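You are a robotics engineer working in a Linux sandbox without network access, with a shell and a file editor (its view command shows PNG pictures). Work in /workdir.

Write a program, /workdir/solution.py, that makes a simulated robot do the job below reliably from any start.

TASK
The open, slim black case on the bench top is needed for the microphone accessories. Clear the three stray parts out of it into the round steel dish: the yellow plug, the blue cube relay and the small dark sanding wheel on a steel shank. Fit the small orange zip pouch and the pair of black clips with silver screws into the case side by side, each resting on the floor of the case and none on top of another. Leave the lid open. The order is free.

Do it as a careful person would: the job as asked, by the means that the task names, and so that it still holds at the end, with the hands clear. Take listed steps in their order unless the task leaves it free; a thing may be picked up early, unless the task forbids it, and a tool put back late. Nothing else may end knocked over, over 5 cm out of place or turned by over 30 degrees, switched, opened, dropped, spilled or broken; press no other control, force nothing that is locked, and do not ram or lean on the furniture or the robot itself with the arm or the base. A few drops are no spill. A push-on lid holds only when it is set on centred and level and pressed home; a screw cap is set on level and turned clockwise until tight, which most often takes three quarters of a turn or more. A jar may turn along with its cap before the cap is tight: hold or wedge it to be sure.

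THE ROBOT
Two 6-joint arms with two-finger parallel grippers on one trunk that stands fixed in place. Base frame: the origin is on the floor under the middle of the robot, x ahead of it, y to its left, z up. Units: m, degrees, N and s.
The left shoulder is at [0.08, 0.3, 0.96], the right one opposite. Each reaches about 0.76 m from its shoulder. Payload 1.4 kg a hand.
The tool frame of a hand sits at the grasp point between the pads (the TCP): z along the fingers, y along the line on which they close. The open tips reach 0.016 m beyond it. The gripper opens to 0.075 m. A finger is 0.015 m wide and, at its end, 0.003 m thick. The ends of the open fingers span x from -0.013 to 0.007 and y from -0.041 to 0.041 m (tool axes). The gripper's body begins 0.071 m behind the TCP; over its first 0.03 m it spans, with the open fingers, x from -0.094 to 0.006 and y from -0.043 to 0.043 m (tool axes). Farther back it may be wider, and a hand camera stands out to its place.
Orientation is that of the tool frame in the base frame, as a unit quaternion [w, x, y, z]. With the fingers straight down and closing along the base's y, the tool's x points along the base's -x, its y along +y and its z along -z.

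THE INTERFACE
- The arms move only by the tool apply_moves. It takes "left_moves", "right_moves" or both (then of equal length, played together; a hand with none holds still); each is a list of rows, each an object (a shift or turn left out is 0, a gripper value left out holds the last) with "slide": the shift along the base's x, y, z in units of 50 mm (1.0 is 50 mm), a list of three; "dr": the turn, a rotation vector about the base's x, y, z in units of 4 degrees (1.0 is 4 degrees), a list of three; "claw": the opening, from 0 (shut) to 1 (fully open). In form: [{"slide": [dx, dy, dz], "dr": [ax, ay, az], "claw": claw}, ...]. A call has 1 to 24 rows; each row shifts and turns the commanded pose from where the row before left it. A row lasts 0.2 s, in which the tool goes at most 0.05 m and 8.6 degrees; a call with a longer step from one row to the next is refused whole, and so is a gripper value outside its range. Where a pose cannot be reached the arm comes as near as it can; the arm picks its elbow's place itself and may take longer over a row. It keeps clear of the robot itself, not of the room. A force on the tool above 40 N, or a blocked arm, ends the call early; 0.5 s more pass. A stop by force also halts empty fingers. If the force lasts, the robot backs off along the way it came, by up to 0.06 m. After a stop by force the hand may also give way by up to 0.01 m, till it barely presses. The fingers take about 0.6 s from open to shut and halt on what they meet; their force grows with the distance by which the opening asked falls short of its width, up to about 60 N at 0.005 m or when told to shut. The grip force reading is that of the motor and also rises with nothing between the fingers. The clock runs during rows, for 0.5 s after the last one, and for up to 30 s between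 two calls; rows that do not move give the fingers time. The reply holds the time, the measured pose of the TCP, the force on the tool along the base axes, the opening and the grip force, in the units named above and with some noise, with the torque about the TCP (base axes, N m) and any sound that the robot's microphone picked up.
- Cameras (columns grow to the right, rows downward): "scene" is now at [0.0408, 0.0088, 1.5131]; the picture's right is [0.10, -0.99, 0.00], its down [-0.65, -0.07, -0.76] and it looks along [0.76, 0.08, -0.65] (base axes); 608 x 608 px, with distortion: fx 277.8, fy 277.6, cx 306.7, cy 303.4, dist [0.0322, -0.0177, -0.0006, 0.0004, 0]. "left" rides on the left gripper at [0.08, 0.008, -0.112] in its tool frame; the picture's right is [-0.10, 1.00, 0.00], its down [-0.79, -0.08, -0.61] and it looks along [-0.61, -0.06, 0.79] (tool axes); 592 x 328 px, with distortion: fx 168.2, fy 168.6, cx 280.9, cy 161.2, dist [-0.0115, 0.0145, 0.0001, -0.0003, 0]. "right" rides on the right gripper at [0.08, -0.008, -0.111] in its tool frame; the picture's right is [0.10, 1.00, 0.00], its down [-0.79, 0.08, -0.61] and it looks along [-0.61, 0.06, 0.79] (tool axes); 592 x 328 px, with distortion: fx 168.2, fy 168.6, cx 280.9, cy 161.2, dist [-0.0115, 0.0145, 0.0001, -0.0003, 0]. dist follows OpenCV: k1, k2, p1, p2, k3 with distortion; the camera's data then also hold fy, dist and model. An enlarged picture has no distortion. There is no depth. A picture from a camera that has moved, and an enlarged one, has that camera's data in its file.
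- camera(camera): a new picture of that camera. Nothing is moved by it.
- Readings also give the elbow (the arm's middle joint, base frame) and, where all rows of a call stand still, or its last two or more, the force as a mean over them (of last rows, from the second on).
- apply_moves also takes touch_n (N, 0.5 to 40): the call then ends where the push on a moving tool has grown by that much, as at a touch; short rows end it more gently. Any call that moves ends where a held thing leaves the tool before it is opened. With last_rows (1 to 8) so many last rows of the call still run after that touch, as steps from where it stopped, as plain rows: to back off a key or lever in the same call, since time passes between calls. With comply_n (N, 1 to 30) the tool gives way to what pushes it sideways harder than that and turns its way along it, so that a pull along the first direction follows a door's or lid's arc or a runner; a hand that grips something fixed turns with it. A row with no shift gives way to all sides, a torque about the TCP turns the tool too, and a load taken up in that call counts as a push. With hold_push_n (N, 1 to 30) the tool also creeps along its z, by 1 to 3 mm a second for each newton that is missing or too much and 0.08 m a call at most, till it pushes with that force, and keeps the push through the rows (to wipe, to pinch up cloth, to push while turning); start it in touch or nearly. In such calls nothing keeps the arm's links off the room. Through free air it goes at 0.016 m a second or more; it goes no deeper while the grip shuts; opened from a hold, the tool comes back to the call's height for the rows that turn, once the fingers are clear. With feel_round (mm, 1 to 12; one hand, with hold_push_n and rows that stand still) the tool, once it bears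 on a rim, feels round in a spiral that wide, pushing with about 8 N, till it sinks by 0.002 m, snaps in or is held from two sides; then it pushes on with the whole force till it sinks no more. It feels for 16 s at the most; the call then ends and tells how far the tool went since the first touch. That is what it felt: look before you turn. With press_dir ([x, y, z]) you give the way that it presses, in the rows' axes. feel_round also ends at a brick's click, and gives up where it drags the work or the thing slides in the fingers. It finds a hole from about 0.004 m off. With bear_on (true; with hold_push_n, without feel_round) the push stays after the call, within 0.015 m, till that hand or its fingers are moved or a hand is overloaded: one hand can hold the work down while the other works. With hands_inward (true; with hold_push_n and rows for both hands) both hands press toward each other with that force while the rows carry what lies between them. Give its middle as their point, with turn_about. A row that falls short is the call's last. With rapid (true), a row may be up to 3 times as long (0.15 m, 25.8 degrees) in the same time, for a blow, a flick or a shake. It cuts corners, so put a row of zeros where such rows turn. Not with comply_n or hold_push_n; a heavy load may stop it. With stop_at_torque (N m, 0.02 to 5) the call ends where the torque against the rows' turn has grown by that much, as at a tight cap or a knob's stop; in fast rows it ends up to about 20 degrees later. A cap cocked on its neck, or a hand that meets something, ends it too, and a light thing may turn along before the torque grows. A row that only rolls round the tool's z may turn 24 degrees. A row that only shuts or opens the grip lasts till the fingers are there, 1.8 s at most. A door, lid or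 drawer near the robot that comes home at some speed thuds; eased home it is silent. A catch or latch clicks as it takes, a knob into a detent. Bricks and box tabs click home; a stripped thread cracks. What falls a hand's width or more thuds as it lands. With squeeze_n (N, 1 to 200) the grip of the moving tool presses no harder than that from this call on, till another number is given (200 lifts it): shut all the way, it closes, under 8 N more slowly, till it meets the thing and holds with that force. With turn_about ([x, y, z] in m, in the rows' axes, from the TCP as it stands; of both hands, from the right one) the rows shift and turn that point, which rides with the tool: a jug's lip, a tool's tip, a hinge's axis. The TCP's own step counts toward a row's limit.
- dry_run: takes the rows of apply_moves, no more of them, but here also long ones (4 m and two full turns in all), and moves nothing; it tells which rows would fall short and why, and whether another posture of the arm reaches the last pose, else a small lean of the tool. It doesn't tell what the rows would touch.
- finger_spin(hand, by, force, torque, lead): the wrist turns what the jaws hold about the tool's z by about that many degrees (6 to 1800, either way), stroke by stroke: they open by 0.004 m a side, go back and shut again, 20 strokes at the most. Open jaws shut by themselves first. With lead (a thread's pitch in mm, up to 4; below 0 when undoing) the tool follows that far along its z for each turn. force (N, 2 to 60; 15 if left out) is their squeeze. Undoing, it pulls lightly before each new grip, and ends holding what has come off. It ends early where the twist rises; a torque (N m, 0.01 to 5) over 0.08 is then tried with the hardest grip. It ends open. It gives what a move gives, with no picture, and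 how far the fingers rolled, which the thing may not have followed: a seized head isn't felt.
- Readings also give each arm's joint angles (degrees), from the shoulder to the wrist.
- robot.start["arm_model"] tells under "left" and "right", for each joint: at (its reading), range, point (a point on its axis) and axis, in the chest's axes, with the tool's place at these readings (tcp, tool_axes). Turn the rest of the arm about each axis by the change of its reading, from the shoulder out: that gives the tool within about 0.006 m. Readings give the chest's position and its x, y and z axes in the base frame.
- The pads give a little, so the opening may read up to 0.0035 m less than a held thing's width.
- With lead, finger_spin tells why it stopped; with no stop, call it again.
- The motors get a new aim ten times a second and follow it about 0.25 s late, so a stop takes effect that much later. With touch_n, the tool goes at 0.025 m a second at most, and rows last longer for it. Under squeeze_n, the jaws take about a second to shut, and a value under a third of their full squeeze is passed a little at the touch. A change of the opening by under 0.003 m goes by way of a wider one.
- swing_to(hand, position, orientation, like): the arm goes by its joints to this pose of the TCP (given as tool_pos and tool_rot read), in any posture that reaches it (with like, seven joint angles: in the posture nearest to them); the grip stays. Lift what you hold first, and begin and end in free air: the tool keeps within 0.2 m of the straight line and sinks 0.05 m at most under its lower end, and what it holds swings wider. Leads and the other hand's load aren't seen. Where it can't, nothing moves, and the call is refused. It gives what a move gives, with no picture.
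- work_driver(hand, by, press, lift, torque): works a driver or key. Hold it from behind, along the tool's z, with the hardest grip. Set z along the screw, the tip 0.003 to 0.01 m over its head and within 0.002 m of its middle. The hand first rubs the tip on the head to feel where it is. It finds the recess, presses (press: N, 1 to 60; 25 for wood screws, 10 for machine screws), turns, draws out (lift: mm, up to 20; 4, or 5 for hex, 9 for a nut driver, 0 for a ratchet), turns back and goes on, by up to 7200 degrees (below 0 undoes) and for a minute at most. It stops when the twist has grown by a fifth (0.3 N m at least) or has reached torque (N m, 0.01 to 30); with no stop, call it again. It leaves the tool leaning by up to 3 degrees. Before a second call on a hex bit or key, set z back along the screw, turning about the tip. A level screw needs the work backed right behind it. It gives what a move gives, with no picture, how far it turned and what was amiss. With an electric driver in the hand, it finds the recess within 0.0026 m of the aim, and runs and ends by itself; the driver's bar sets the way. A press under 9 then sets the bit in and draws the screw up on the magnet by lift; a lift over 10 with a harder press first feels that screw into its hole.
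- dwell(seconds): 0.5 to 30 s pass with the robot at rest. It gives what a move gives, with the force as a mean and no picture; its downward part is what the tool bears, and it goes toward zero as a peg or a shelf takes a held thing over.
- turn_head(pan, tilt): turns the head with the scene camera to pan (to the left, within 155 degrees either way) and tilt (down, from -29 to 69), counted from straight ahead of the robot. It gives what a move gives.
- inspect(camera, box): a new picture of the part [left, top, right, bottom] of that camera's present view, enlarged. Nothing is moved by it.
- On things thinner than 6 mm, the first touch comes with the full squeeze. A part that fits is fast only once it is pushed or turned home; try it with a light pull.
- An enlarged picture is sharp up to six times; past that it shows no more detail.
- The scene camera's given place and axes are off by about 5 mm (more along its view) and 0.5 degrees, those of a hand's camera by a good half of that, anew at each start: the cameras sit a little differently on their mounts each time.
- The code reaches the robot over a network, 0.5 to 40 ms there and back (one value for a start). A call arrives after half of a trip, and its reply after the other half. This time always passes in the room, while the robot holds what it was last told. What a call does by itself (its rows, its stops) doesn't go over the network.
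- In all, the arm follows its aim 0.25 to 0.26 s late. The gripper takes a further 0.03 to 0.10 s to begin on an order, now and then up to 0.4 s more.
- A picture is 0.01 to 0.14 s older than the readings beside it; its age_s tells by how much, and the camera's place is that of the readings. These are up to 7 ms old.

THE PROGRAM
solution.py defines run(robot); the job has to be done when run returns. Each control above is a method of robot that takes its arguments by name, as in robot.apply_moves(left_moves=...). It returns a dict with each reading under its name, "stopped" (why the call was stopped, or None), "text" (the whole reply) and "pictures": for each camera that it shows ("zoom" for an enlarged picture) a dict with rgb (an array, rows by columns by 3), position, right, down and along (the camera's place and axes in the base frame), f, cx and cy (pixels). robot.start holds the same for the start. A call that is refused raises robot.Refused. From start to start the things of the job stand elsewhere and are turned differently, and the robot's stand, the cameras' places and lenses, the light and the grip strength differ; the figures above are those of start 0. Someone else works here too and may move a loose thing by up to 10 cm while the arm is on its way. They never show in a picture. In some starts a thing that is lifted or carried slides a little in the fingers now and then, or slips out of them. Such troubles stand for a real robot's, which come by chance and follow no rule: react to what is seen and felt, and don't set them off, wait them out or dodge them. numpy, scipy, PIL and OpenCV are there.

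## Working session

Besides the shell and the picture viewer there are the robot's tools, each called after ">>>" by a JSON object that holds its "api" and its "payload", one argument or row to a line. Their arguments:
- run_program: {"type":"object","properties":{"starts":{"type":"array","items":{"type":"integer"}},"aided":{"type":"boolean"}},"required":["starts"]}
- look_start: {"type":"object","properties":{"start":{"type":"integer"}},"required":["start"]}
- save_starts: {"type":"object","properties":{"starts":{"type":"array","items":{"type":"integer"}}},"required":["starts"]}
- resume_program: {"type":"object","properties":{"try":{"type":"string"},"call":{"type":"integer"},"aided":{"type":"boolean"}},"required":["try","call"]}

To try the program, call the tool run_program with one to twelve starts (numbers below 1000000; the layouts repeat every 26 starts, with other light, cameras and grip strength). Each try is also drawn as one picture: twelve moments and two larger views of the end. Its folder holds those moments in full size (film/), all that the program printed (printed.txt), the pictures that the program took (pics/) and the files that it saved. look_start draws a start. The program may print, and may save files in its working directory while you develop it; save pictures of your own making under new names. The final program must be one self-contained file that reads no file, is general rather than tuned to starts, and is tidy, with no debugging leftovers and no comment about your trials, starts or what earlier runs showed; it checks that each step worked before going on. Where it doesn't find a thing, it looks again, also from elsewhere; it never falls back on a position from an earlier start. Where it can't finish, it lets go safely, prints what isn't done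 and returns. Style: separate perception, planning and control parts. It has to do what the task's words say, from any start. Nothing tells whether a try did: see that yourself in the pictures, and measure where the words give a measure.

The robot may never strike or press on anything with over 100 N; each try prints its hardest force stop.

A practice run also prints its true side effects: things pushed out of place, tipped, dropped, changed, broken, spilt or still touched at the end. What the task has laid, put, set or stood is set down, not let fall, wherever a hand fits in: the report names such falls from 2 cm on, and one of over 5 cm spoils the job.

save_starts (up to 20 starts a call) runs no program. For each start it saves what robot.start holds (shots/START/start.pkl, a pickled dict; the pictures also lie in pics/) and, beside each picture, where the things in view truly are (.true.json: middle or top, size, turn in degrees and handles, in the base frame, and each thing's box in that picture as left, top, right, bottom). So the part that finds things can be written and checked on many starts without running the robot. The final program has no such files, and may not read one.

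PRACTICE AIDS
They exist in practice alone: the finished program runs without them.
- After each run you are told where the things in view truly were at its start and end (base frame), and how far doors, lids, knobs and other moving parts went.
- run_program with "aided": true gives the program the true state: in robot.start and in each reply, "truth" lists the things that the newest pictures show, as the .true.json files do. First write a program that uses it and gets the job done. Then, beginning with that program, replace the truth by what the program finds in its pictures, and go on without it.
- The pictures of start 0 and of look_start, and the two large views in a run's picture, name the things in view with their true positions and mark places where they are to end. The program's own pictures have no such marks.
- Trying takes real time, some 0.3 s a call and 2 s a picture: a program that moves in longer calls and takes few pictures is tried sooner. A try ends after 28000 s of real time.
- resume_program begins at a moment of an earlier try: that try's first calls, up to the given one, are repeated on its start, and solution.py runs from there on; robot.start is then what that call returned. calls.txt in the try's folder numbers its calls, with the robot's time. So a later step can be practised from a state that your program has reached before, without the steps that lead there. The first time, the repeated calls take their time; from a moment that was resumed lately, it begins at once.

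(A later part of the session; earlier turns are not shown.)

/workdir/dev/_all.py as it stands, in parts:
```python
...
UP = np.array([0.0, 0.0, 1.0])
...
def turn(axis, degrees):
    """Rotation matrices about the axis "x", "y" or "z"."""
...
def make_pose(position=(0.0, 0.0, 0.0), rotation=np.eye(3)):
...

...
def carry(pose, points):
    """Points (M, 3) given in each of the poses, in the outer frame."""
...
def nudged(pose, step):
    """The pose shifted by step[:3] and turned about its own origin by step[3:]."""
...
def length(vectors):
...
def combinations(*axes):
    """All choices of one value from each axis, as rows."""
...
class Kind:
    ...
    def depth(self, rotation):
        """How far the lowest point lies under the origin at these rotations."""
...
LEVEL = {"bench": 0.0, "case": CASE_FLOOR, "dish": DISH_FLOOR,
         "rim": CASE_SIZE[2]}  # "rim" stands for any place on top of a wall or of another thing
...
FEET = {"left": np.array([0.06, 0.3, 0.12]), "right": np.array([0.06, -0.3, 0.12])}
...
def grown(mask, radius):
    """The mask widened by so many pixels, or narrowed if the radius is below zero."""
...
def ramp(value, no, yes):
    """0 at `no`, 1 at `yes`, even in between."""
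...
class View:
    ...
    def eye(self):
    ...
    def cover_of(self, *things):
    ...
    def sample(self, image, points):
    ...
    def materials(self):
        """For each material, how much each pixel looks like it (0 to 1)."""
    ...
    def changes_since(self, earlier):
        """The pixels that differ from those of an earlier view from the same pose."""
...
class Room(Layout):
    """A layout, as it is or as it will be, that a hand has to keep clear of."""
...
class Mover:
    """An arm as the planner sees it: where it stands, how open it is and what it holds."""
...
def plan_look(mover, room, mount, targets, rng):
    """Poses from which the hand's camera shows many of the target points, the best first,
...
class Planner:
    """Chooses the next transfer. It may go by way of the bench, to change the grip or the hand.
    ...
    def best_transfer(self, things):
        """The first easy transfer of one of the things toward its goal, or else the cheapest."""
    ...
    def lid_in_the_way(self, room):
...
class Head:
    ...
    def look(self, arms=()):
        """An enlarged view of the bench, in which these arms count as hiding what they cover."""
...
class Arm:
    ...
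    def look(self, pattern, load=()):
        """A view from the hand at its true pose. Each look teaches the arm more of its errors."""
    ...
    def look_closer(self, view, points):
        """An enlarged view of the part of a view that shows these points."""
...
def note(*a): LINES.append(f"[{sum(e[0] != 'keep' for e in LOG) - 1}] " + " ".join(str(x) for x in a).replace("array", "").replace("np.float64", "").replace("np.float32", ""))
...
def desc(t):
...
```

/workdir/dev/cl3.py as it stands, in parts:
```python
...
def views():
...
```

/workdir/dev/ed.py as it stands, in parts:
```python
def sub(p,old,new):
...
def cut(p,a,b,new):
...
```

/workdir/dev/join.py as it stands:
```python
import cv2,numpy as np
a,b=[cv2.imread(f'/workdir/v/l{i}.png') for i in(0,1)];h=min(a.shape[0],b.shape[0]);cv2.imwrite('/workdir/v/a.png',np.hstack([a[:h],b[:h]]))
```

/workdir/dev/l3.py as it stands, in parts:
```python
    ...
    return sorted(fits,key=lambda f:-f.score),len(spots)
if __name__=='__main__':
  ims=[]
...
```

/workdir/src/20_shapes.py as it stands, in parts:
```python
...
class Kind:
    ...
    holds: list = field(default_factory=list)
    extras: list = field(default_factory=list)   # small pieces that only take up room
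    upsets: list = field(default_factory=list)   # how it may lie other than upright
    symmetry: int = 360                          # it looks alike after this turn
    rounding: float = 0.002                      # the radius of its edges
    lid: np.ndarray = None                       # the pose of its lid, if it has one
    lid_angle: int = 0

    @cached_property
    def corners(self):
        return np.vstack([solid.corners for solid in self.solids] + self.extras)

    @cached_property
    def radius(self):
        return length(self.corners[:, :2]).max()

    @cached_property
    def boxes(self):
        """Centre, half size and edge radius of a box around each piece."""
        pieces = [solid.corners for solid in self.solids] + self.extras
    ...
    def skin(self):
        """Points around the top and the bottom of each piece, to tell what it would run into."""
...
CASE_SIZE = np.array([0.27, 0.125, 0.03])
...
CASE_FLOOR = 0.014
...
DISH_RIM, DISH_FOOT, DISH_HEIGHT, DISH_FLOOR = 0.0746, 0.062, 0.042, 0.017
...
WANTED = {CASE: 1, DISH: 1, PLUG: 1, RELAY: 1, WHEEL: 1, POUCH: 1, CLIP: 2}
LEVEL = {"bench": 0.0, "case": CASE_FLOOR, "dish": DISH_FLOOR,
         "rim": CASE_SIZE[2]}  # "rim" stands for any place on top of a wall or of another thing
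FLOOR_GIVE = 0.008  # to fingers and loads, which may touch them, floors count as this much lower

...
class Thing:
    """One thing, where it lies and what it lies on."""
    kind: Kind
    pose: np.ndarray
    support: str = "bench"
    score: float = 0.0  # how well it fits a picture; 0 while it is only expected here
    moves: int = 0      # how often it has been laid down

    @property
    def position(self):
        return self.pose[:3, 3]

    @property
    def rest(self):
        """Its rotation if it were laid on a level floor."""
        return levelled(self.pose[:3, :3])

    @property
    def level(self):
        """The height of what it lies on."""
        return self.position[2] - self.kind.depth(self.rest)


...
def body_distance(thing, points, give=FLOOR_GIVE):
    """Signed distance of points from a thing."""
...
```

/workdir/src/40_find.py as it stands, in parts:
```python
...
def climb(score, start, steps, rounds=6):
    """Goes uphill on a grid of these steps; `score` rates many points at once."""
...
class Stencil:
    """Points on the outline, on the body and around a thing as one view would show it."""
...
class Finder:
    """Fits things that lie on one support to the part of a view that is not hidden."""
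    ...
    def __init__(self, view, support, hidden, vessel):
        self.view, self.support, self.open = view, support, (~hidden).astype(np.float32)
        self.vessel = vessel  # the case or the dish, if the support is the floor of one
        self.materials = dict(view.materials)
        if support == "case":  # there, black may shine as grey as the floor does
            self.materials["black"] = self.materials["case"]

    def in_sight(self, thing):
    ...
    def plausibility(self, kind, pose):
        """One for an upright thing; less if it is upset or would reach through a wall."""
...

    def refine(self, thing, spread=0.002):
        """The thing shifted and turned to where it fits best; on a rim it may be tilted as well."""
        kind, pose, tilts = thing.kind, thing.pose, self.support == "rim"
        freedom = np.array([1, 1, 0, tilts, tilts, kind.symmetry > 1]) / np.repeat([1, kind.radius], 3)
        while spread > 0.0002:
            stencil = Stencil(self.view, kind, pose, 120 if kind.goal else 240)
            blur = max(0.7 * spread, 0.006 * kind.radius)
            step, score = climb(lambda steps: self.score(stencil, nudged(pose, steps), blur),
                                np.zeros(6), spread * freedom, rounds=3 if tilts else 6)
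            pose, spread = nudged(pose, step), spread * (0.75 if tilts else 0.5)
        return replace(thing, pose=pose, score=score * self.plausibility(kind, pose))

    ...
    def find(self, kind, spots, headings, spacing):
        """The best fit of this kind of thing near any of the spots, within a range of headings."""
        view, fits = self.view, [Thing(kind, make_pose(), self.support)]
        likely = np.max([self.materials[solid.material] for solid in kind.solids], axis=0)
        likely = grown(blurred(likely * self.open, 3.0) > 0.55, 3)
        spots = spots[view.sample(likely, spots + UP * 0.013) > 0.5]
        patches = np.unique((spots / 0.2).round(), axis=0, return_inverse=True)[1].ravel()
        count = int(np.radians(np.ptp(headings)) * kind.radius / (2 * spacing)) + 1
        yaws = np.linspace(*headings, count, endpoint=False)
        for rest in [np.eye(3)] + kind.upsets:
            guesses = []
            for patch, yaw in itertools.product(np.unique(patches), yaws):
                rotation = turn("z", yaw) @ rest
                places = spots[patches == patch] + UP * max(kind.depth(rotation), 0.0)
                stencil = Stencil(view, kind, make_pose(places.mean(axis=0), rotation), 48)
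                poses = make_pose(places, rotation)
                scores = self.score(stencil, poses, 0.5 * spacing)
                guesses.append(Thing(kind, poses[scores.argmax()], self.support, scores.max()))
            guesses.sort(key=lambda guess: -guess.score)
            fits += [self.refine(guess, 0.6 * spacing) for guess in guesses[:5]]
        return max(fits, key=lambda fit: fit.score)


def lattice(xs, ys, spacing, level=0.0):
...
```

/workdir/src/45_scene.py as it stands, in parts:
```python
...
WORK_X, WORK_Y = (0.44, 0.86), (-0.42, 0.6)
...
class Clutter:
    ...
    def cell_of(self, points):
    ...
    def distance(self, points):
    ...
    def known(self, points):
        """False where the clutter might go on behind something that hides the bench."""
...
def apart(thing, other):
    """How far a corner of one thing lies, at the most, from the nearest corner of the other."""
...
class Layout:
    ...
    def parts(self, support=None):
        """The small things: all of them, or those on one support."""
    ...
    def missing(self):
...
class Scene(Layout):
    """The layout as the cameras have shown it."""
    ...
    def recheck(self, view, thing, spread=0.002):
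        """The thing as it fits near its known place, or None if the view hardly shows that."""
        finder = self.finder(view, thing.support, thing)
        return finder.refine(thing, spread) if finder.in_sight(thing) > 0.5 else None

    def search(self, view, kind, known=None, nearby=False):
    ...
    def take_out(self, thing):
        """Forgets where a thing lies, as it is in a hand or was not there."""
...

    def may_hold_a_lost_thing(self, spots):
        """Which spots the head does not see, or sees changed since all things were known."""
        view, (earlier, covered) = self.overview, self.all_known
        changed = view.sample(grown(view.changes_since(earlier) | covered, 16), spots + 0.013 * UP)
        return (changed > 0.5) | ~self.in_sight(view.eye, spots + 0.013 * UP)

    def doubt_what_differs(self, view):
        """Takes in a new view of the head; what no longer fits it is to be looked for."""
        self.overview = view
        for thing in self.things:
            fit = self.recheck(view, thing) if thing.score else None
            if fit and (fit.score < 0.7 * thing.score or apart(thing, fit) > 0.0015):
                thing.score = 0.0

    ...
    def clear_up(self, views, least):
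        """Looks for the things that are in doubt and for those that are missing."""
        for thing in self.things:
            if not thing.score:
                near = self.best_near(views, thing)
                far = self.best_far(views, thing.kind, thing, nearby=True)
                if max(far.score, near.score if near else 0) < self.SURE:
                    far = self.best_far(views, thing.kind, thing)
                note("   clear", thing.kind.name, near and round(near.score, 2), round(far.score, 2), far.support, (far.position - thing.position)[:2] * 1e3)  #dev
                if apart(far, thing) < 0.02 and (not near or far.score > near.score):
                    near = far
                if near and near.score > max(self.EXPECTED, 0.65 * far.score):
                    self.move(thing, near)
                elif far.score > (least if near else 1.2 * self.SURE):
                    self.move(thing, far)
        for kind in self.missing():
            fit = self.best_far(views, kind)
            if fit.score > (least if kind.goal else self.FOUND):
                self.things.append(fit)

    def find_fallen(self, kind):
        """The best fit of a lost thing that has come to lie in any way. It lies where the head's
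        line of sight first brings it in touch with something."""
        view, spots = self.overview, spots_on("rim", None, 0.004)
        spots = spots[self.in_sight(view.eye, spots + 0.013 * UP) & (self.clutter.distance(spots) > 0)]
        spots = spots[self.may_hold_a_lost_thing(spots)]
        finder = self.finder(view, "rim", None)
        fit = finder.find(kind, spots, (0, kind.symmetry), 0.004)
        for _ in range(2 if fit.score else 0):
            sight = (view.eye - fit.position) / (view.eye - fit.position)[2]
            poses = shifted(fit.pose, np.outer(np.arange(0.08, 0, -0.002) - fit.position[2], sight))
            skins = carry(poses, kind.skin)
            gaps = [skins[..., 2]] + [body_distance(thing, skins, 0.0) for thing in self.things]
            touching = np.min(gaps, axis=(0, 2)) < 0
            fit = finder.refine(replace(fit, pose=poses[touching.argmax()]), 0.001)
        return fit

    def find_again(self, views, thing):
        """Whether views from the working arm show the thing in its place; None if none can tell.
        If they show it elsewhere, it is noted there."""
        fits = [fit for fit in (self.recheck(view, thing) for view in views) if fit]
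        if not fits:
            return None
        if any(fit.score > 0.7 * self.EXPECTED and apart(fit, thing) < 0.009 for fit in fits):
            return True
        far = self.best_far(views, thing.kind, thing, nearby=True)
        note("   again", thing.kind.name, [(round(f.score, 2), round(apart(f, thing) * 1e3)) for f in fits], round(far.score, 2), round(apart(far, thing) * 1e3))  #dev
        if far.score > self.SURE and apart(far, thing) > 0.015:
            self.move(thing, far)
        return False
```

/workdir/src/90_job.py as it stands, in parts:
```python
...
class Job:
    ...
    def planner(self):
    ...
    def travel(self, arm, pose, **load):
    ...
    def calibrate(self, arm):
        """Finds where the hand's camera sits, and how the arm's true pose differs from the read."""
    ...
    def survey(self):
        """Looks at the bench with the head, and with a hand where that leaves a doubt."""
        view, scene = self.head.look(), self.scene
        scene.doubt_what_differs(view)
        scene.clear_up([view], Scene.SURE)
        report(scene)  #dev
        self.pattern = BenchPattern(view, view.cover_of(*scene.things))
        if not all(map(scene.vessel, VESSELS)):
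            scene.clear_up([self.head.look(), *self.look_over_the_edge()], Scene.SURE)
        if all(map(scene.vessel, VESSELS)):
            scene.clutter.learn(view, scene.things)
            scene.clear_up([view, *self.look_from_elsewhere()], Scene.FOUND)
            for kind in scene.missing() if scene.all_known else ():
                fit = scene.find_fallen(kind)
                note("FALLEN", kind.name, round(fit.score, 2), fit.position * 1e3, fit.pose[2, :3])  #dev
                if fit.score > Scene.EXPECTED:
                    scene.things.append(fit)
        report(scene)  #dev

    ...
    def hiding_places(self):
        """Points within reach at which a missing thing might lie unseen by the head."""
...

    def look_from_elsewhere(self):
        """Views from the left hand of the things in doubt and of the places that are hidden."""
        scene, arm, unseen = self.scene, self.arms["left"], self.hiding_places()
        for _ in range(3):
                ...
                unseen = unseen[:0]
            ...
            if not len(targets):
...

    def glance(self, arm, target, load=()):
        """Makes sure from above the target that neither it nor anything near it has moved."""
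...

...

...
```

View /workdir/v/a.png

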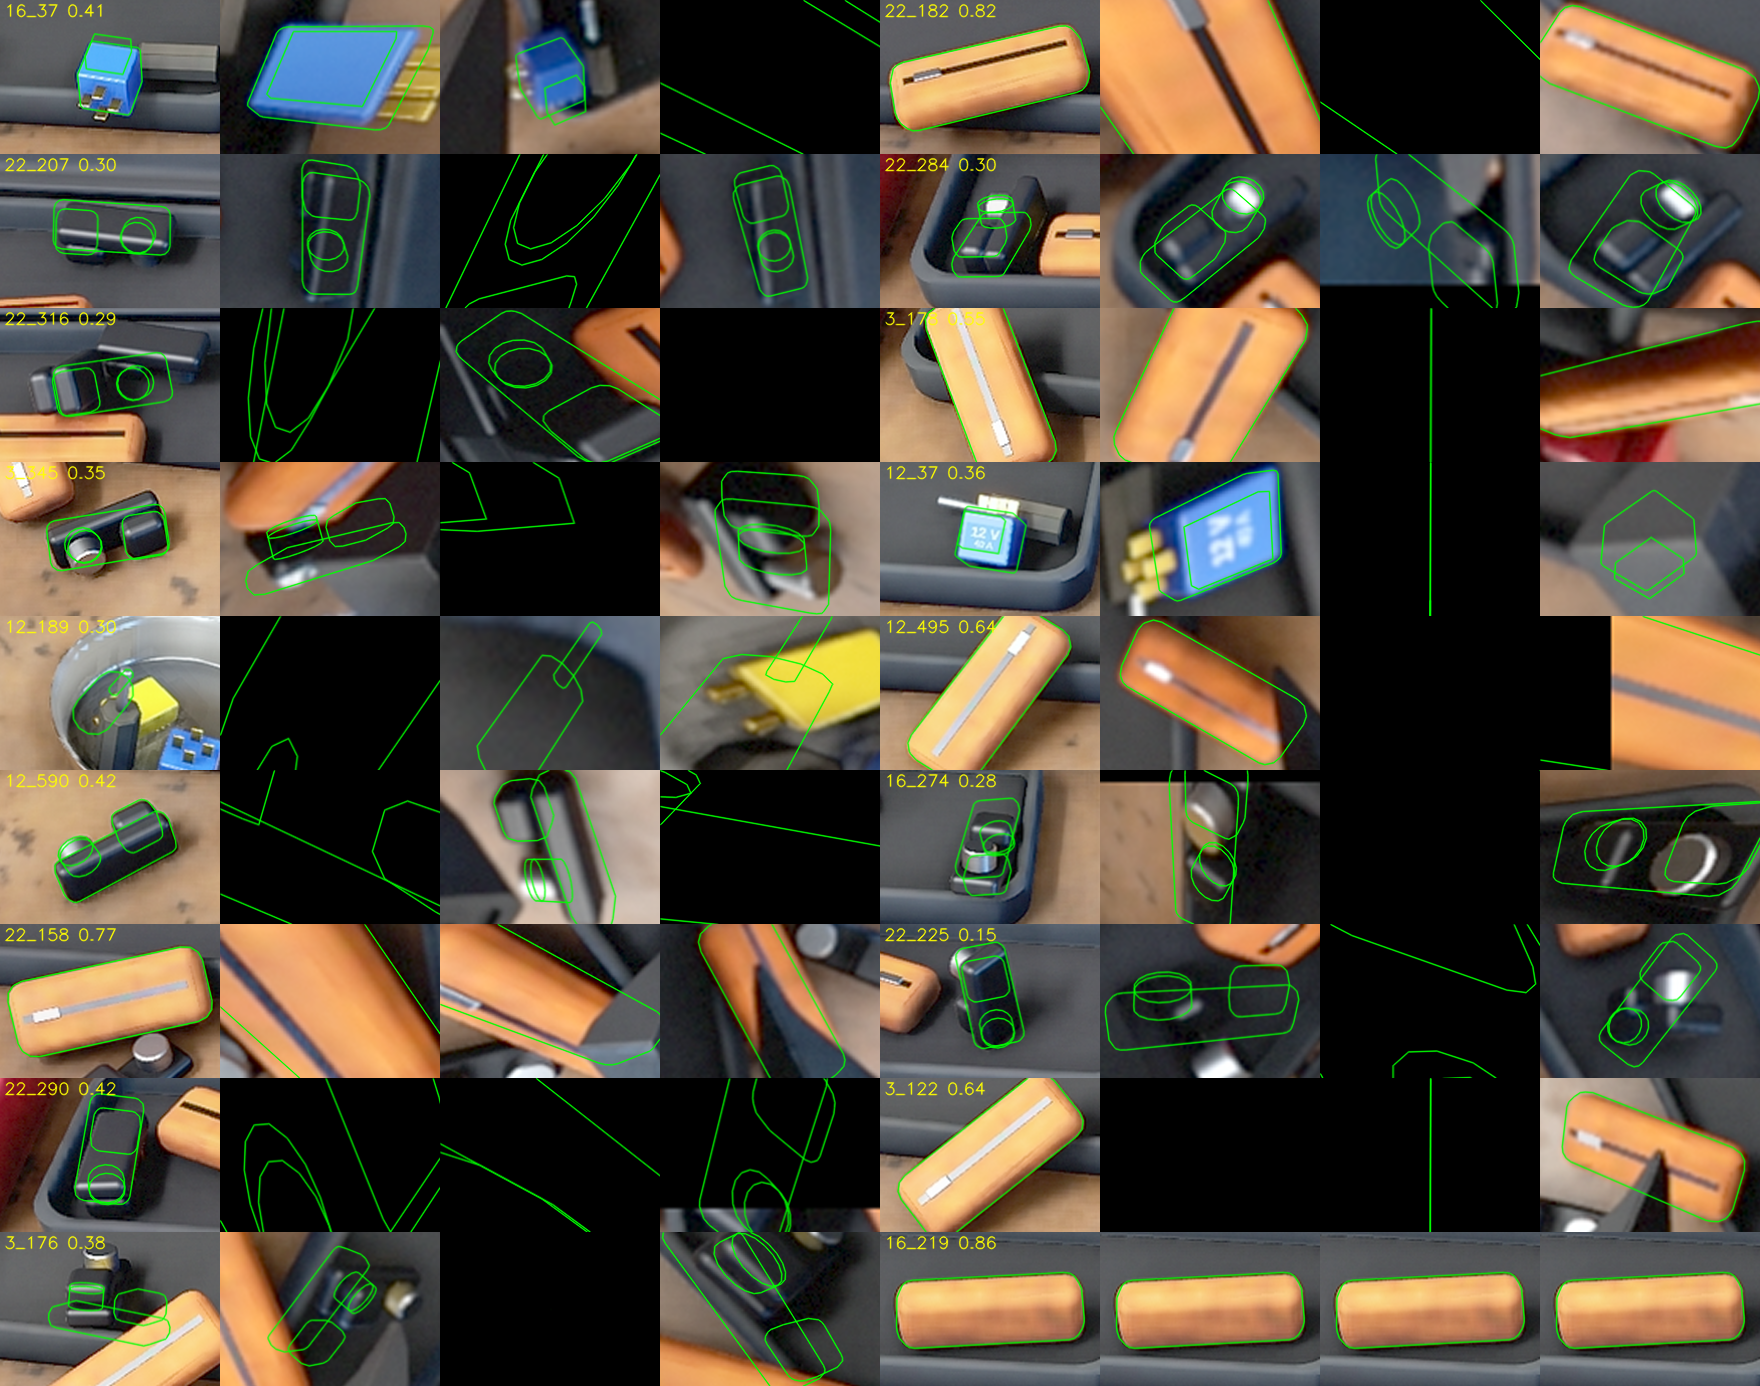

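```bash
cd /workdir && cat > src/47_fallen.py <<'EOF'
# ======================================================================================
# Perception: a thing that has fallen
# ======================================================================================

LEANS = Rotation.from_rotvec([(x, y, 0) for x, y in combinations(*[range(-45, 46, 15)] * 2)
                              if np.hypot(x, y) < 50], degrees=True).as_matrix()


class FallenSearch:
    """Looks for a lost thing that lies on no floor, but on or against a wall or another thing."""

    def __init__(self, scene, kind):
        self.scene, self.kind, self.view = scene, kind, scene.overview
        self.changed = grown(scene.changes() & ~self.view.hidden, 8).astype(np.float32)
        cells = scene.clutter.cells
        self.tops = np.zeros(cells.shape[:2])  # how high the known things stand over each cell
        for thing, height in itertools.product(scene.things, np.arange(0.002, 0.066, 0.002)):
            near = length(cells - thing.position * [1, 1, 0]) < thing.kind.radius
            inside = body_distance(thing, cells[near] + height * UP, 0.0) < 0.0005
            self.tops[near] = np.maximum(self.tops[near], height * inside)
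        self.guesses = sorted(self.first_guesses(), key=lambda guess: -guess.score)[:150]

    def finder(self, view):
        hidden = view.hidden | grown(view.cover_of(*self.scene.parts()), 3)
        return Finder(view, "rim", hidden, None)

    def gaps(self, poses):
        """How far the thing would hang over what is under it."""
        skins = carry(poses, self.kind.skin)
        return (skins[..., 2] - self.tops[self.scene.clutter.cell_of(skins)]).min(axis=-1)

    def newness(self, poses):
        """The share of the thing that would lie where the head's view has changed."""
        return self.view.sample(self.changed, carry(poses, self.kind.skin[::3])).mean(axis=-1)

    def first_guesses(self):
        """For each rotation, the best of the places at which the thing would come to rest in it."""
        spots, finder = lattice(WORK_X, WORK_Y, 0.004), self.finder(self.view)
        columns = spots[:, None] + np.outer((0.01, 0.03, 0.05), UP)
        spots = spots[(self.view.sample(grown(self.changed, -10), columns) > 0.5).any(axis=1)
                      & (self.scene.clutter.distance(spots) > 0)]
        spots = spots[::len(spots) // 2500 + 1]
        for rest, yaw in itertools.product(self.kind.rests, range(0, self.kind.symmetry, 12)):
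            poses = make_pose(spots, (turn("z", yaw) @ LEANS @ rest)[:, None])
            heights = poses[..., 2, 3] = -np.array([self.gaps(row) for row in poses])
            unrest = heights / LEANS[:, 2, 2:] ** 0.3
            for row, rests in zip(poses, unrest < unrest.min(axis=0) + 0.001):
                if rests.any():
                    row = row[rests]
                    stencil = Stencil(self.view, self.kind, row.mean(axis=0), 48)
                    scores = finder.score(stencil, row, 0.0025) * self.newness(row)
                    yield Thing(self.kind, row[scores.argmax()], "rim", scores.max())

    def refine(self, finders, guess, spreads):
        """The guess moved in all six ways to where it fits best in the views that show it."""
        def score(steps):
            poses = nudged(pose, steps)
            seen = np.mean([finder.score(stencil, poses, 0.7 * spread or 0.0025)
                            for finder, stencil in zip(finders, stencils)], axis=0)
            return (seen * self.newness(poses) * ramp(np.abs(self.gaps(poses)), 0.05, 0.002)
                    * ramp(length(poses[:, 2, :3] - guess.pose[2, :3]), 2.0, 0.0))

        kind, pose, top = self.kind, guess.pose, guess.position[None] + 0.005 * UP
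        finders = finders[:1] + [finder for finder in finders[1:] if finder.in_sight(guess) > 0.7
                                 and self.scene.in_sight(finder.view.eye, top).all()]
        for spread in spreads:
            stencils = [Stencil(finder.view, kind, pose, 90) for finder in finders]
            step, best = climb(score, np.zeros(6), spread / np.repeat([1, kind.radius], 3), rounds=3)
            pose = nudged(pose, step)
        return replace(guess, pose=pose, score=best * finders[0].plausibility(kind, pose))

    def best_fit(self, views=()):
        """The best fit to the head's view and to these further views at once."""
        finders = [self.finder(view) for view in (self.view, *views)]
        likely = sorted(self.guesses, key=lambda guess: -self.refine(finders, guess, [0.0]).score)
        fits = [self.refine(finders, guess, (0.003, 0.002, 0.0012, 0.0007)) for guess in likely[:12]]
        return max(fits, key=lambda fit: fit.score, default=Thing(self.kind, make_pose()))


EOF
cat > dev/e.py <<'EOF'
from ed import *
sub('20_shapes.py','''    @cached_property
    def corners(self):
        return np.vstack([solid.corners for solid in self.solids] + self.extras)
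''','''    @property
    def rests(self):
        return [np.eye(3)] + self.upsets

    @cached_property
    def corners(self):
        return np.vstack([solid.corners for solid in self.solids] + self.extras)
''')
sub('20_shapes.py','''LEVEL = {"bench": 0.0, "case": CASE_FLOOR, "dish": DISH_FLOOR,
         "rim": CASE_SIZE[2]}  # "rim" stands for any place on top of a wall or of another thing
''','''LEVEL = {"bench": 0.0, "case": CASE_FLOOR, "dish": DISH_FLOOR}
''')
sub('20_shapes.py','''    support: str = "bench"
    score: float = 0.0  # how well it fits a picture; 0 while it is only expected here
    moves: int = 0      # how often it has been laid down
''','''    support: str = "bench"  # a floor, or "rim" for any place on a wall or on another thing
    score: float = 0.0      # how well it fits a picture; 0 while it is only expected here
    moves: int = 0          # how often it has been laid down
''')
sub('40_find.py','for rest in [np.eye(3)] + kind.upsets:','for rest in kind.rests:')
sub('40_find.py','''        if support == "case":  # there, black may shine as grey as the floor does
            self.materials["black"] = self.materials["case"]
''','''        if support in ("case", "rim"):  # there, black may shine as grey as the case does
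            self.materials["black"] = self.materials["case"]
        if support == "rim":  # and tilted steel may mirror anything
            self.materials["steel"] = np.maximum(self.materials["steel"], 0.8)
''')
cut('40_find.py','    def refine(self, thing, spread=0.002):','        return replace(thing, pose=pose, score=score * self.plaus','''    def refine(self, thing, spread=0.002):
        """The thing shifted and turned to where it fits best."""
        kind, pose = thing.kind, thing.pose
        freedom = np.array([1, 1, 0, 0, 0, (kind.symmetry > 1) / kind.radius])
        while spread > 0.0002:
            stencil = Stencil(self.view, kind, pose, 120 if kind.goal else 240)
            blur = max(0.7 * spread, 0.006 * kind.radius)
            step, score = climb(lambda steps: self.score(stencil, nudged(pose, steps), blur),
                                np.zeros(6), spread * freedom)
            pose, spread = nudged(pose, step), spread / 2
''')
cut('45_scene.py','    def find_fallen(','    def find_again(','')
cut('45_scene.py','    def may_hold_a_lost_thing(','    def doubt_what_differs(','''    def changes(self):
        """The pixels in which the head might see a thing that has been lost."""
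        earlier, covered = self.all_known
        return self.overview.changes_since(earlier) | covered

    def may_hold_a_lost_thing(self, spots):
        """Which spots the head does not see, or sees changed since all things were known."""
        changed = self.overview.sample(grown(self.changes(), 16), spots + 0.013 * UP)
        return (changed > 0.5) | ~self.in_sight(self.overview.eye, spots + 0.013 * UP)

''')
EOF
cd dev && python3 e.py && cat > l5.py <<'EOF'
from l2 import *
def fallen(S,kind,views):
    X=FallenSearch(S,kind);return [X.best_fit(views[1:])],len(X.guesses)
exec(open('l3.py').read().split("if __name__=='__main__':")[1].replace('\n  ','\n'))
EOF
time ./par.sh l5.py 0 1; python3 join.py
```

```text
013_start16_37 blue relay 150 0 4s 0.52 [] tilt 6 (90, array([ 1., -2.,  3.]))
013_start22_182 orange pouch 150 0 11s 0.82 [] tilt 0 (0, array([-5.,  3.,  0.]))
013_start22_284 black clip 150 0 19s 0.30 [] tilt 15 (90, array([-8.,  6.,  1.]))
013_start22_207 black clip 150 0 33s 0.24 [] tilt 165 (176, array([-0.,  6.,  1.]))
013_start3_178 orange pouch 150 0 8s 0.55 [] tilt 32 (30, array([4., 0., 1.]))
018_start12_37 blue relay 150 0 4s 0.37 [] tilt 34 (46, array([ 5.,  5., -1.]))
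018_start12_495 orange pouch 150 0 8s 0.64 [] tilt 21 (24, array([6., 3., 2.]))
018_start16_274 black clip 150 0 22s 0.25 [] tilt 20 (20, array([ 1., -0., -1.]))
018_start22_225 black clip 150 0 16s 0.17 [] tilt 3 (90, array([  1.,   0., -18.]))
013_start22_316 black clip 150 0 53s 0.25 [] tilt 28 (100, array([  3., -13.,  -5.]))
018_start3_122 orange pouch 150 0 9s 0.64 [] tilt 33 (28, array([ 4.,  1., -0.]))
013_start16_219 orange pouch 150 0 7s 0.86 [] tilt 2 (90, array([-0., -1.,  4.]))
013_start3_345 black clip 150 0 16s 0.29 [] tilt 90 (90, array([ 4., -0.,  1.]))
018_start12_189 sanding wheel 150 0 4s 0.29 [] tilt 21 (90, array([21., 10., -8.]))
018_start12_590 black clip 150 0 18s 0.42 [] tilt 90 (90, array([ 9.,  6., -1.]))
018_start22_158 orange pouch 150 0 8s 0.77 [] tilt 44 (41, array([-2.,  3., -2.]))
018_start22_290 black clip 150 0 27s 0.29 [] tilt 180 (176, array([-4.,  5., -2.]))
018_start3_176 black clip 150 0 23s 0.36 [] tilt 37 (17, array([-20., -12.,   3.]))
real	3m10.649s
user	4m54.918s
sys	0m1.128s
```

View /workdir/v/a.png

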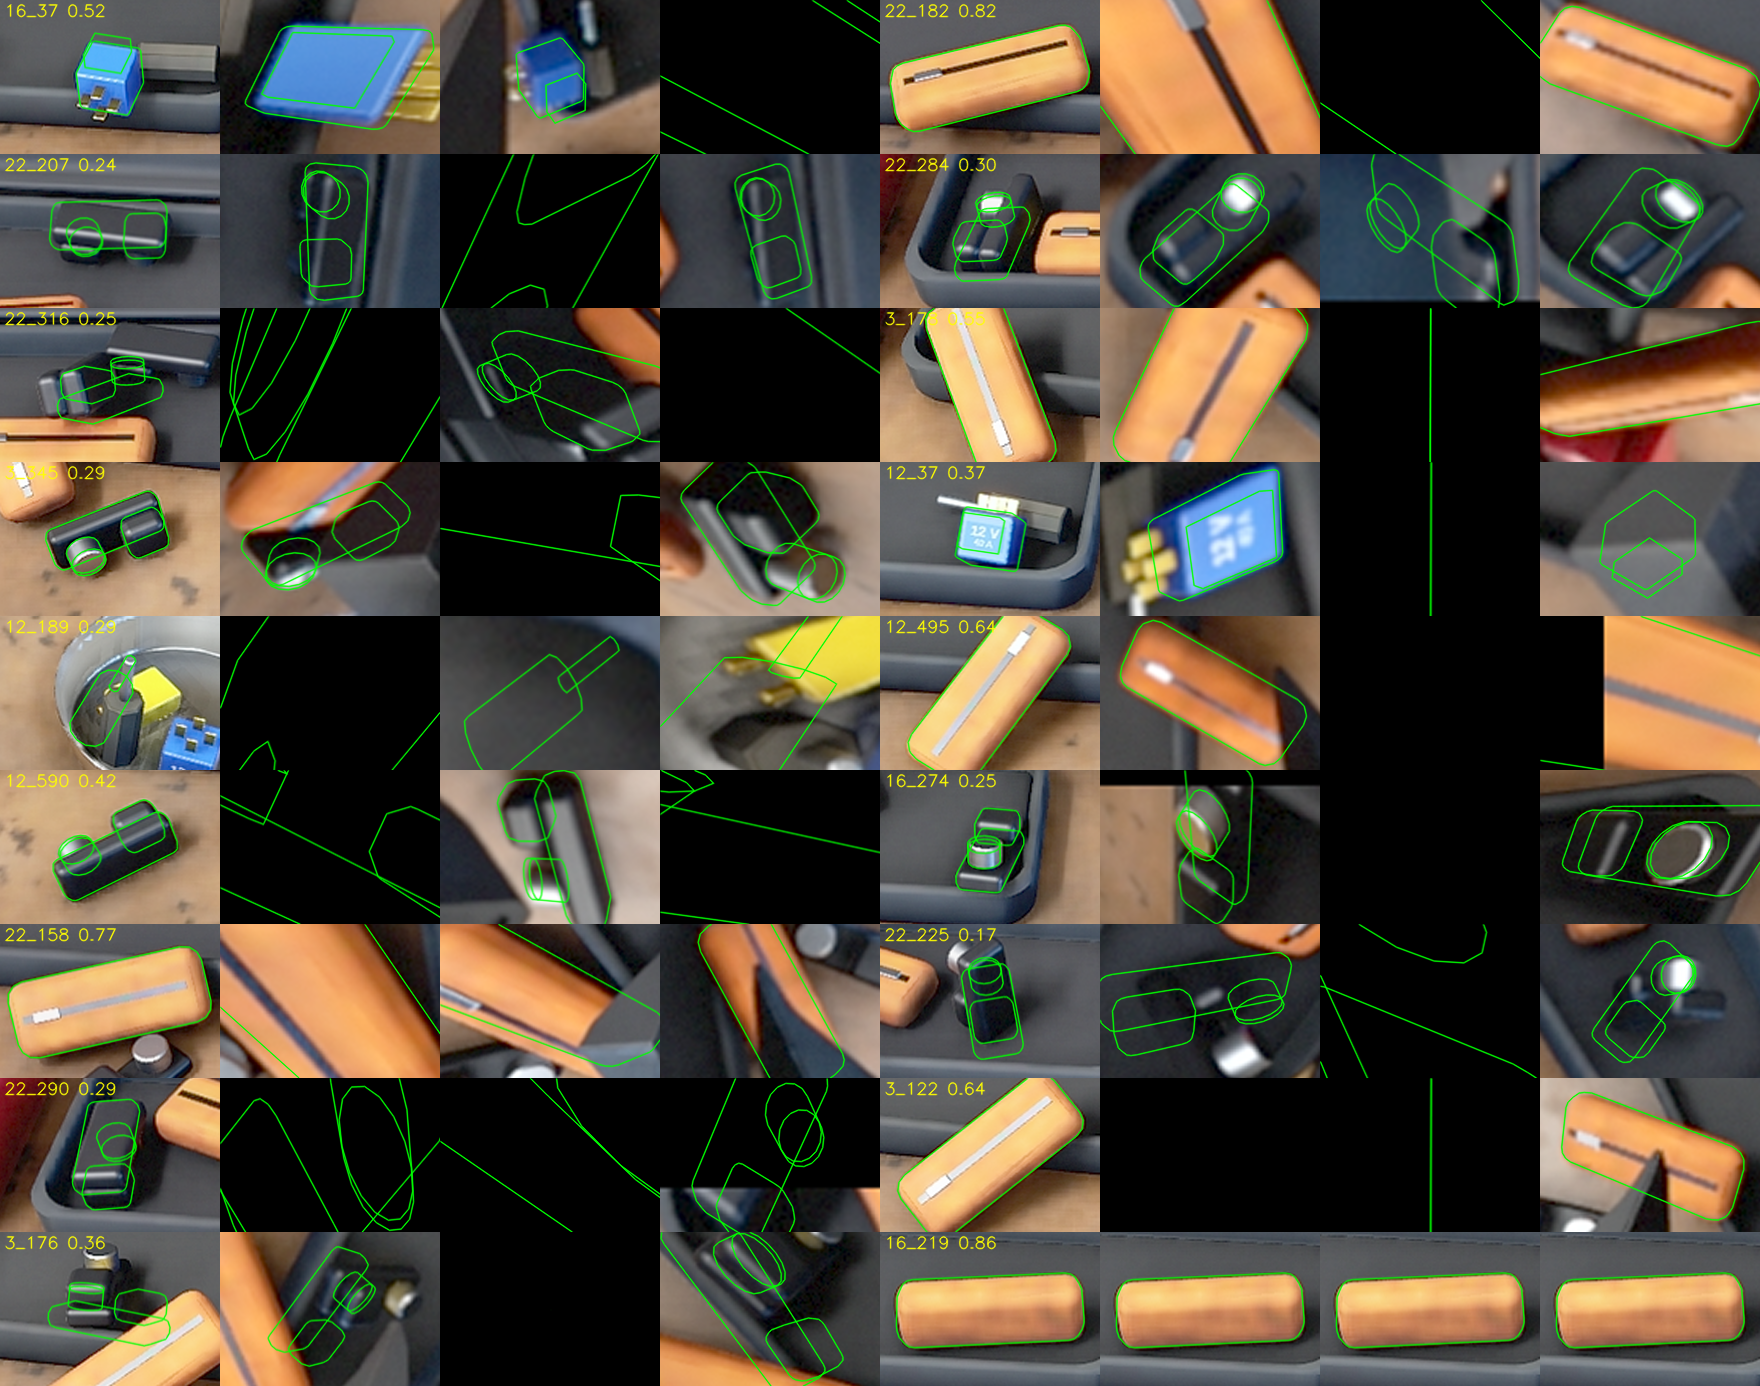

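```bash
cd /workdir && cat > dev/e.py <<'EOF'
from ed import *
sub('47_fallen.py','''        for rest, yaw in itertools.product(self.kind.rests, range(0, self.kind.symmetry, 12)):
''','''        for rest, yaw in itertools.product(self.kind.rests + ON_END, range(0, self.kind.symmetry, 12)):
''')
sub('47_fallen.py','''if np.hypot(x, y) < 50], degrees=True).as_matrix()
''','''if np.hypot(x, y) < 50], degrees=True).as_matrix()
ON_END = [turn("y", 90), turn("y", -90)]
''')
sub('47_fallen.py','''            unrest = heights / LEANS[:, 2, 2:] ** 0.3
''','''            unrest = heights + self.kind.depth(rest) * (1 - LEANS[:, 2, 2:])
''')
sub('47_fallen.py','''        finders = finders[:1] + [finder for finder in finders[1:] if finder.in_sight(guess) > 0.7
''','''        finders = finders[:1] + [finder for finder in finders[1:] if finder.in_sight(guess) > 0.4
''')
sub('45_scene.py','''        return finder.refine(thing, spread) if finder.in_sight(thing) > 0.5 else None
''','''        shown = thing.support in LEVEL and finder.in_sight(thing) > 0.5
        return finder.refine(thing, spread) if shown else None
''')
sub('45_scene.py','''"""The thing as it fits near its known place, or None if the view hardly shows that."""''','''"""The thing as it fits near its known place on a floor, or None if the view cannot tell."""''')
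sub('45_scene.py','''        self.overview = view
        for thing in self.things:
''','''        for thing in self.parts("rim"):
            if not thing.score:
                self.take_out(thing)
        self.overview = view
        for thing in self.things:
''')
sub('45_scene.py','''            if fit.score > (least if kind.goal else self.FOUND):
                self.things.append(fit)
''','''            if fit.score > (least if kind.goal else self.FOUND) and not self.may_lean(fit):
                self.things.append(fit)

    def may_lean(self, fit):
        """Whether this fit of a thing that has been lost reaches into a wall or another thing."""
        skin = carry(fit.pose, fit.kind.skin)
        return self.all_known is not None and any(
            body_distance(thing, skin, give=1.0).min() < -0.001 for thing in self.things)
''')
sub('90_job.py','''                fit = scene.find_fallen(kind)
                note("FALLEN", kind.name, round(fit.score, 2), fit.position * 1e3, fit.pose[2, :3])  #dev
                if fit.score > Scene.EXPECTED:
                    scene.things.append(fit)
''','''                self.look_for_fallen(kind)
''')
cut('90_job.py','    def look_from_elsewhere(self):','    def glance(','''    def views_of(self, targets):
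        """Enlarged views of these points from the left hand, each with the points that it shows."""
        arm = self.arms["left"]
        if arm.side not in self.calibrated:
            self.calibrate(arm)
        for pose, shown in plan_look(arm.mover, self.room, arm.mount, targets, self.rng):
            with suppress(Setback):
                self.travel(arm, pose)
                note("LOOK", shown.mean().round(2), pose[:3, 3] * 1e3)  #dev
                yield arm.look_closer(arm.look(self.pattern), targets[shown]), shown

    def look_from_elsewhere(self):
        """Views from a hand of the things in doubt and of the places that are hidden."""
        scene, unseen = self.scene, self.hiding_places()
        for _ in range(3):
            if not scene.missing() or self.planner.lid_in_the_way(self.room):
                unseen = unseen[:0]
            targets = np.vstack([unseen] + [carry(thing.pose, thing.kind.skin) + 0.003 * UP
                                            for thing in scene.parts() if not thing.score])
            if not len(targets):
                break
            for view, shown in itertools.islice(self.views_of(targets), 1):
                scene.clear_up([view], Scene.SURE)
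                unseen = unseen[~shown[:len(unseen)]]
                yield view

    def look_for_fallen(self, kind):
        """Looks for a lost thing on the walls and on the other things, with the head and a hand."""
        search = FallenSearch(self.scene, kind)
        fit = search.best_fit()
        note("FALLEN?", kind.name, round(fit.score, 2), fit.position * 1e3, fit.pose[2, :3])  #dev
        if fit.score > Scene.EXPECTED:
            views = self.views_of(carry(fit.pose, kind.skin) + 0.005 * UP)
            fit = search.best_fit([view for view, _ in itertools.islice(views, 2)])
        note("FALLEN", kind.name, round(fit.score, 2), fit.position * 1e3, fit.pose[2, :3])  #dev
        if fit.score > Scene.EXPECTED:
            self.scene.things.append(fit)

''')
EOF
cd dev && python3 e.py && cat > l5.py <<'EOF'
from l2 import *
def fallen(S,kind,views):
    n=len(S.things);S.clear_up(views[:1],Scene.FOUND);flat=S.things[n:]
    del S.things[n:]
    X=FallenSearch(S,kind);f=X.best_fit(views[1:])
    R=Room(S.things+[f],S.clutter,[]);P=Planner([Mover(s,make_pose()) for s in FEET],R,views[0].eye,np.random.default_rng(0));p=P.best_transfer([f])
    return [f],(p and desc(p),'FLAT',[(t.kind.name[-4:],t.support,round(float(t.score),2),round(apart(t,f)*1e3)) for t in flat])
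exec(open('l3.py').read().split("if __name__=='__main__':")[1].replace('\n  ','\n'))
EOF
time ./par.sh l5.py 0 1; python3 join.py
```

```text
013_start16_37 blue relay ('relay>dish(573,-55) l 0.8+1.1 [b4 t35 w28|b3 t42]', 'FLAT', []) 0 7s 0.40 [] tilt 5 (90, array([ 1., -2.,  2.]))
013_start22_182 orange pouch ('pouch>case(661,203) l 1.6+2.0 [b-0 t40 w40|b10 t42]', 'FLAT', []) 0 15s 0.82 [] tilt 0 (0, array([-5.,  3.,  0.]))
013_start22_284 black clip (None, 'FLAT', []) 0 31s 0.30 [] tilt 15 (90, array([-8.,  6.,  1.]))
013_start22_207 black clip (' clip>case(665,329) l 4.9+0.7 [b-5 t50 w60|b-2 t37]', 'FLAT', []) 0 45s 0.24 [] tilt 165 (176, array([-0.,  6.,  1.]))
013_start3_178 orange pouch ('pouch>case(660,309) l 1.5+3.1 [b-9 t22 w40|b25 t27]', 'FLAT', []) 0 14s 0.55 [] tilt 32 (30, array([4., 0., 1.]))
018_start12_37 blue relay ('relay>bench(520,25) l 1.2+4.0 [b-5 t35 w28|b4 t14]', 'FLAT', []) 0 7s 0.38 [] tilt 45 (46, array([ 6.,  5., -1.]))
018_start12_495 orange pouch ('pouch>case(670,316) l 1.7+3.6 [b10 t18 w40|b28 t28]', 'FLAT', []) 0 13s 0.64 [] tilt 21 (24, array([5., 3., 3.]))
018_start16_274 black clip (' clip>case(663,287) l 3.2+1.6 [b-3 t35 w26|b2 t51]', 'FLAT', []) 0 34s 0.25 [] tilt 21 (20, array([ 1., -1., -1.]))
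013_start22_316 black clip (' clip>case(659,350) l 1.8+2.5 [b-7 t40 w26|b3 t55]', 'FLAT', []) 0 73s 0.25 [] tilt 28 (100, array([  3., -13.,  -5.]))
018_start22_225 black clip (' clip>case(635,340) l 1.3+1.1 [b-1 t35 w26|b0 t33]', 'FLAT', []) 0 24s 0.16 [] tilt 91 (90, array([-3.,  4., -1.]))
013_start3_345 black clip (' clip>case(657,152) l 0.7+0.7 [b-0 t40 w26|b-6 t43]', 'FLAT', []) 0 23s 0.29 [] tilt 90 (90, array([ 4., -0.,  1.]))
018_start3_122 orange pouch ('pouch>case(659,213) l 2.8+2.9 [b15 t18 w40|b-21 t25]', 'FLAT', []) 0 14s 0.66 [] tilt 34 (28, array([4., 1., 0.]))
018_start12_189 sanding wheel ('wheel>dish(635,-119) r 6.1+3.0 [b13 t37 w22|b-14 t54]', 'FLAT', []) 0 13s 0.19 [] tilt 29 (90, array([ 30.,   7., -12.]))
013_start16_219 orange pouch ('pouch>case(667,195) l 8.7+3.2 [b-6 t55 w40|b-0 t53]', 'FLAT', [('ouch', 'case', 0.74, 20)]) 0 13s 0.86 [] tilt 2 (90, array([-0., -1.,  4.]))
018_start12_590 black clip (' clip>case(671,349) l 0.7+0.6 [b0 t40 w26|b1 t42]', 'FLAT', [('clip', 'bench', 0.32, 1)]) 0 28s 0.42 [] tilt 90 (90, array([ 9.,  6., -1.]))
018_start22_158 orange pouch (None, 'FLAT', []) 0 14s 0.59 [] tilt 45 (41, array([-4.,  2.,  0.]))
018_start22_290 black clip (' clip>case(647,205) l 5.5+1.2 [b17 t52 w26|b-3 t36]', 'FLAT', []) 0 42s 0.26 [] tilt 142 (176, array([-2.,  5., 10.]))
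018_start3_176 black clip (' clip>bench(530,209) l 3.2+4.0 [b5 t30 w26|b2 t72]', 'FLAT', []) 0 34s 0.23 [] tilt 43 (17, array([-17.,  -1.,   5.]))
real	4m42.707s
user	7m25.839s
sys	0m1.371s
```

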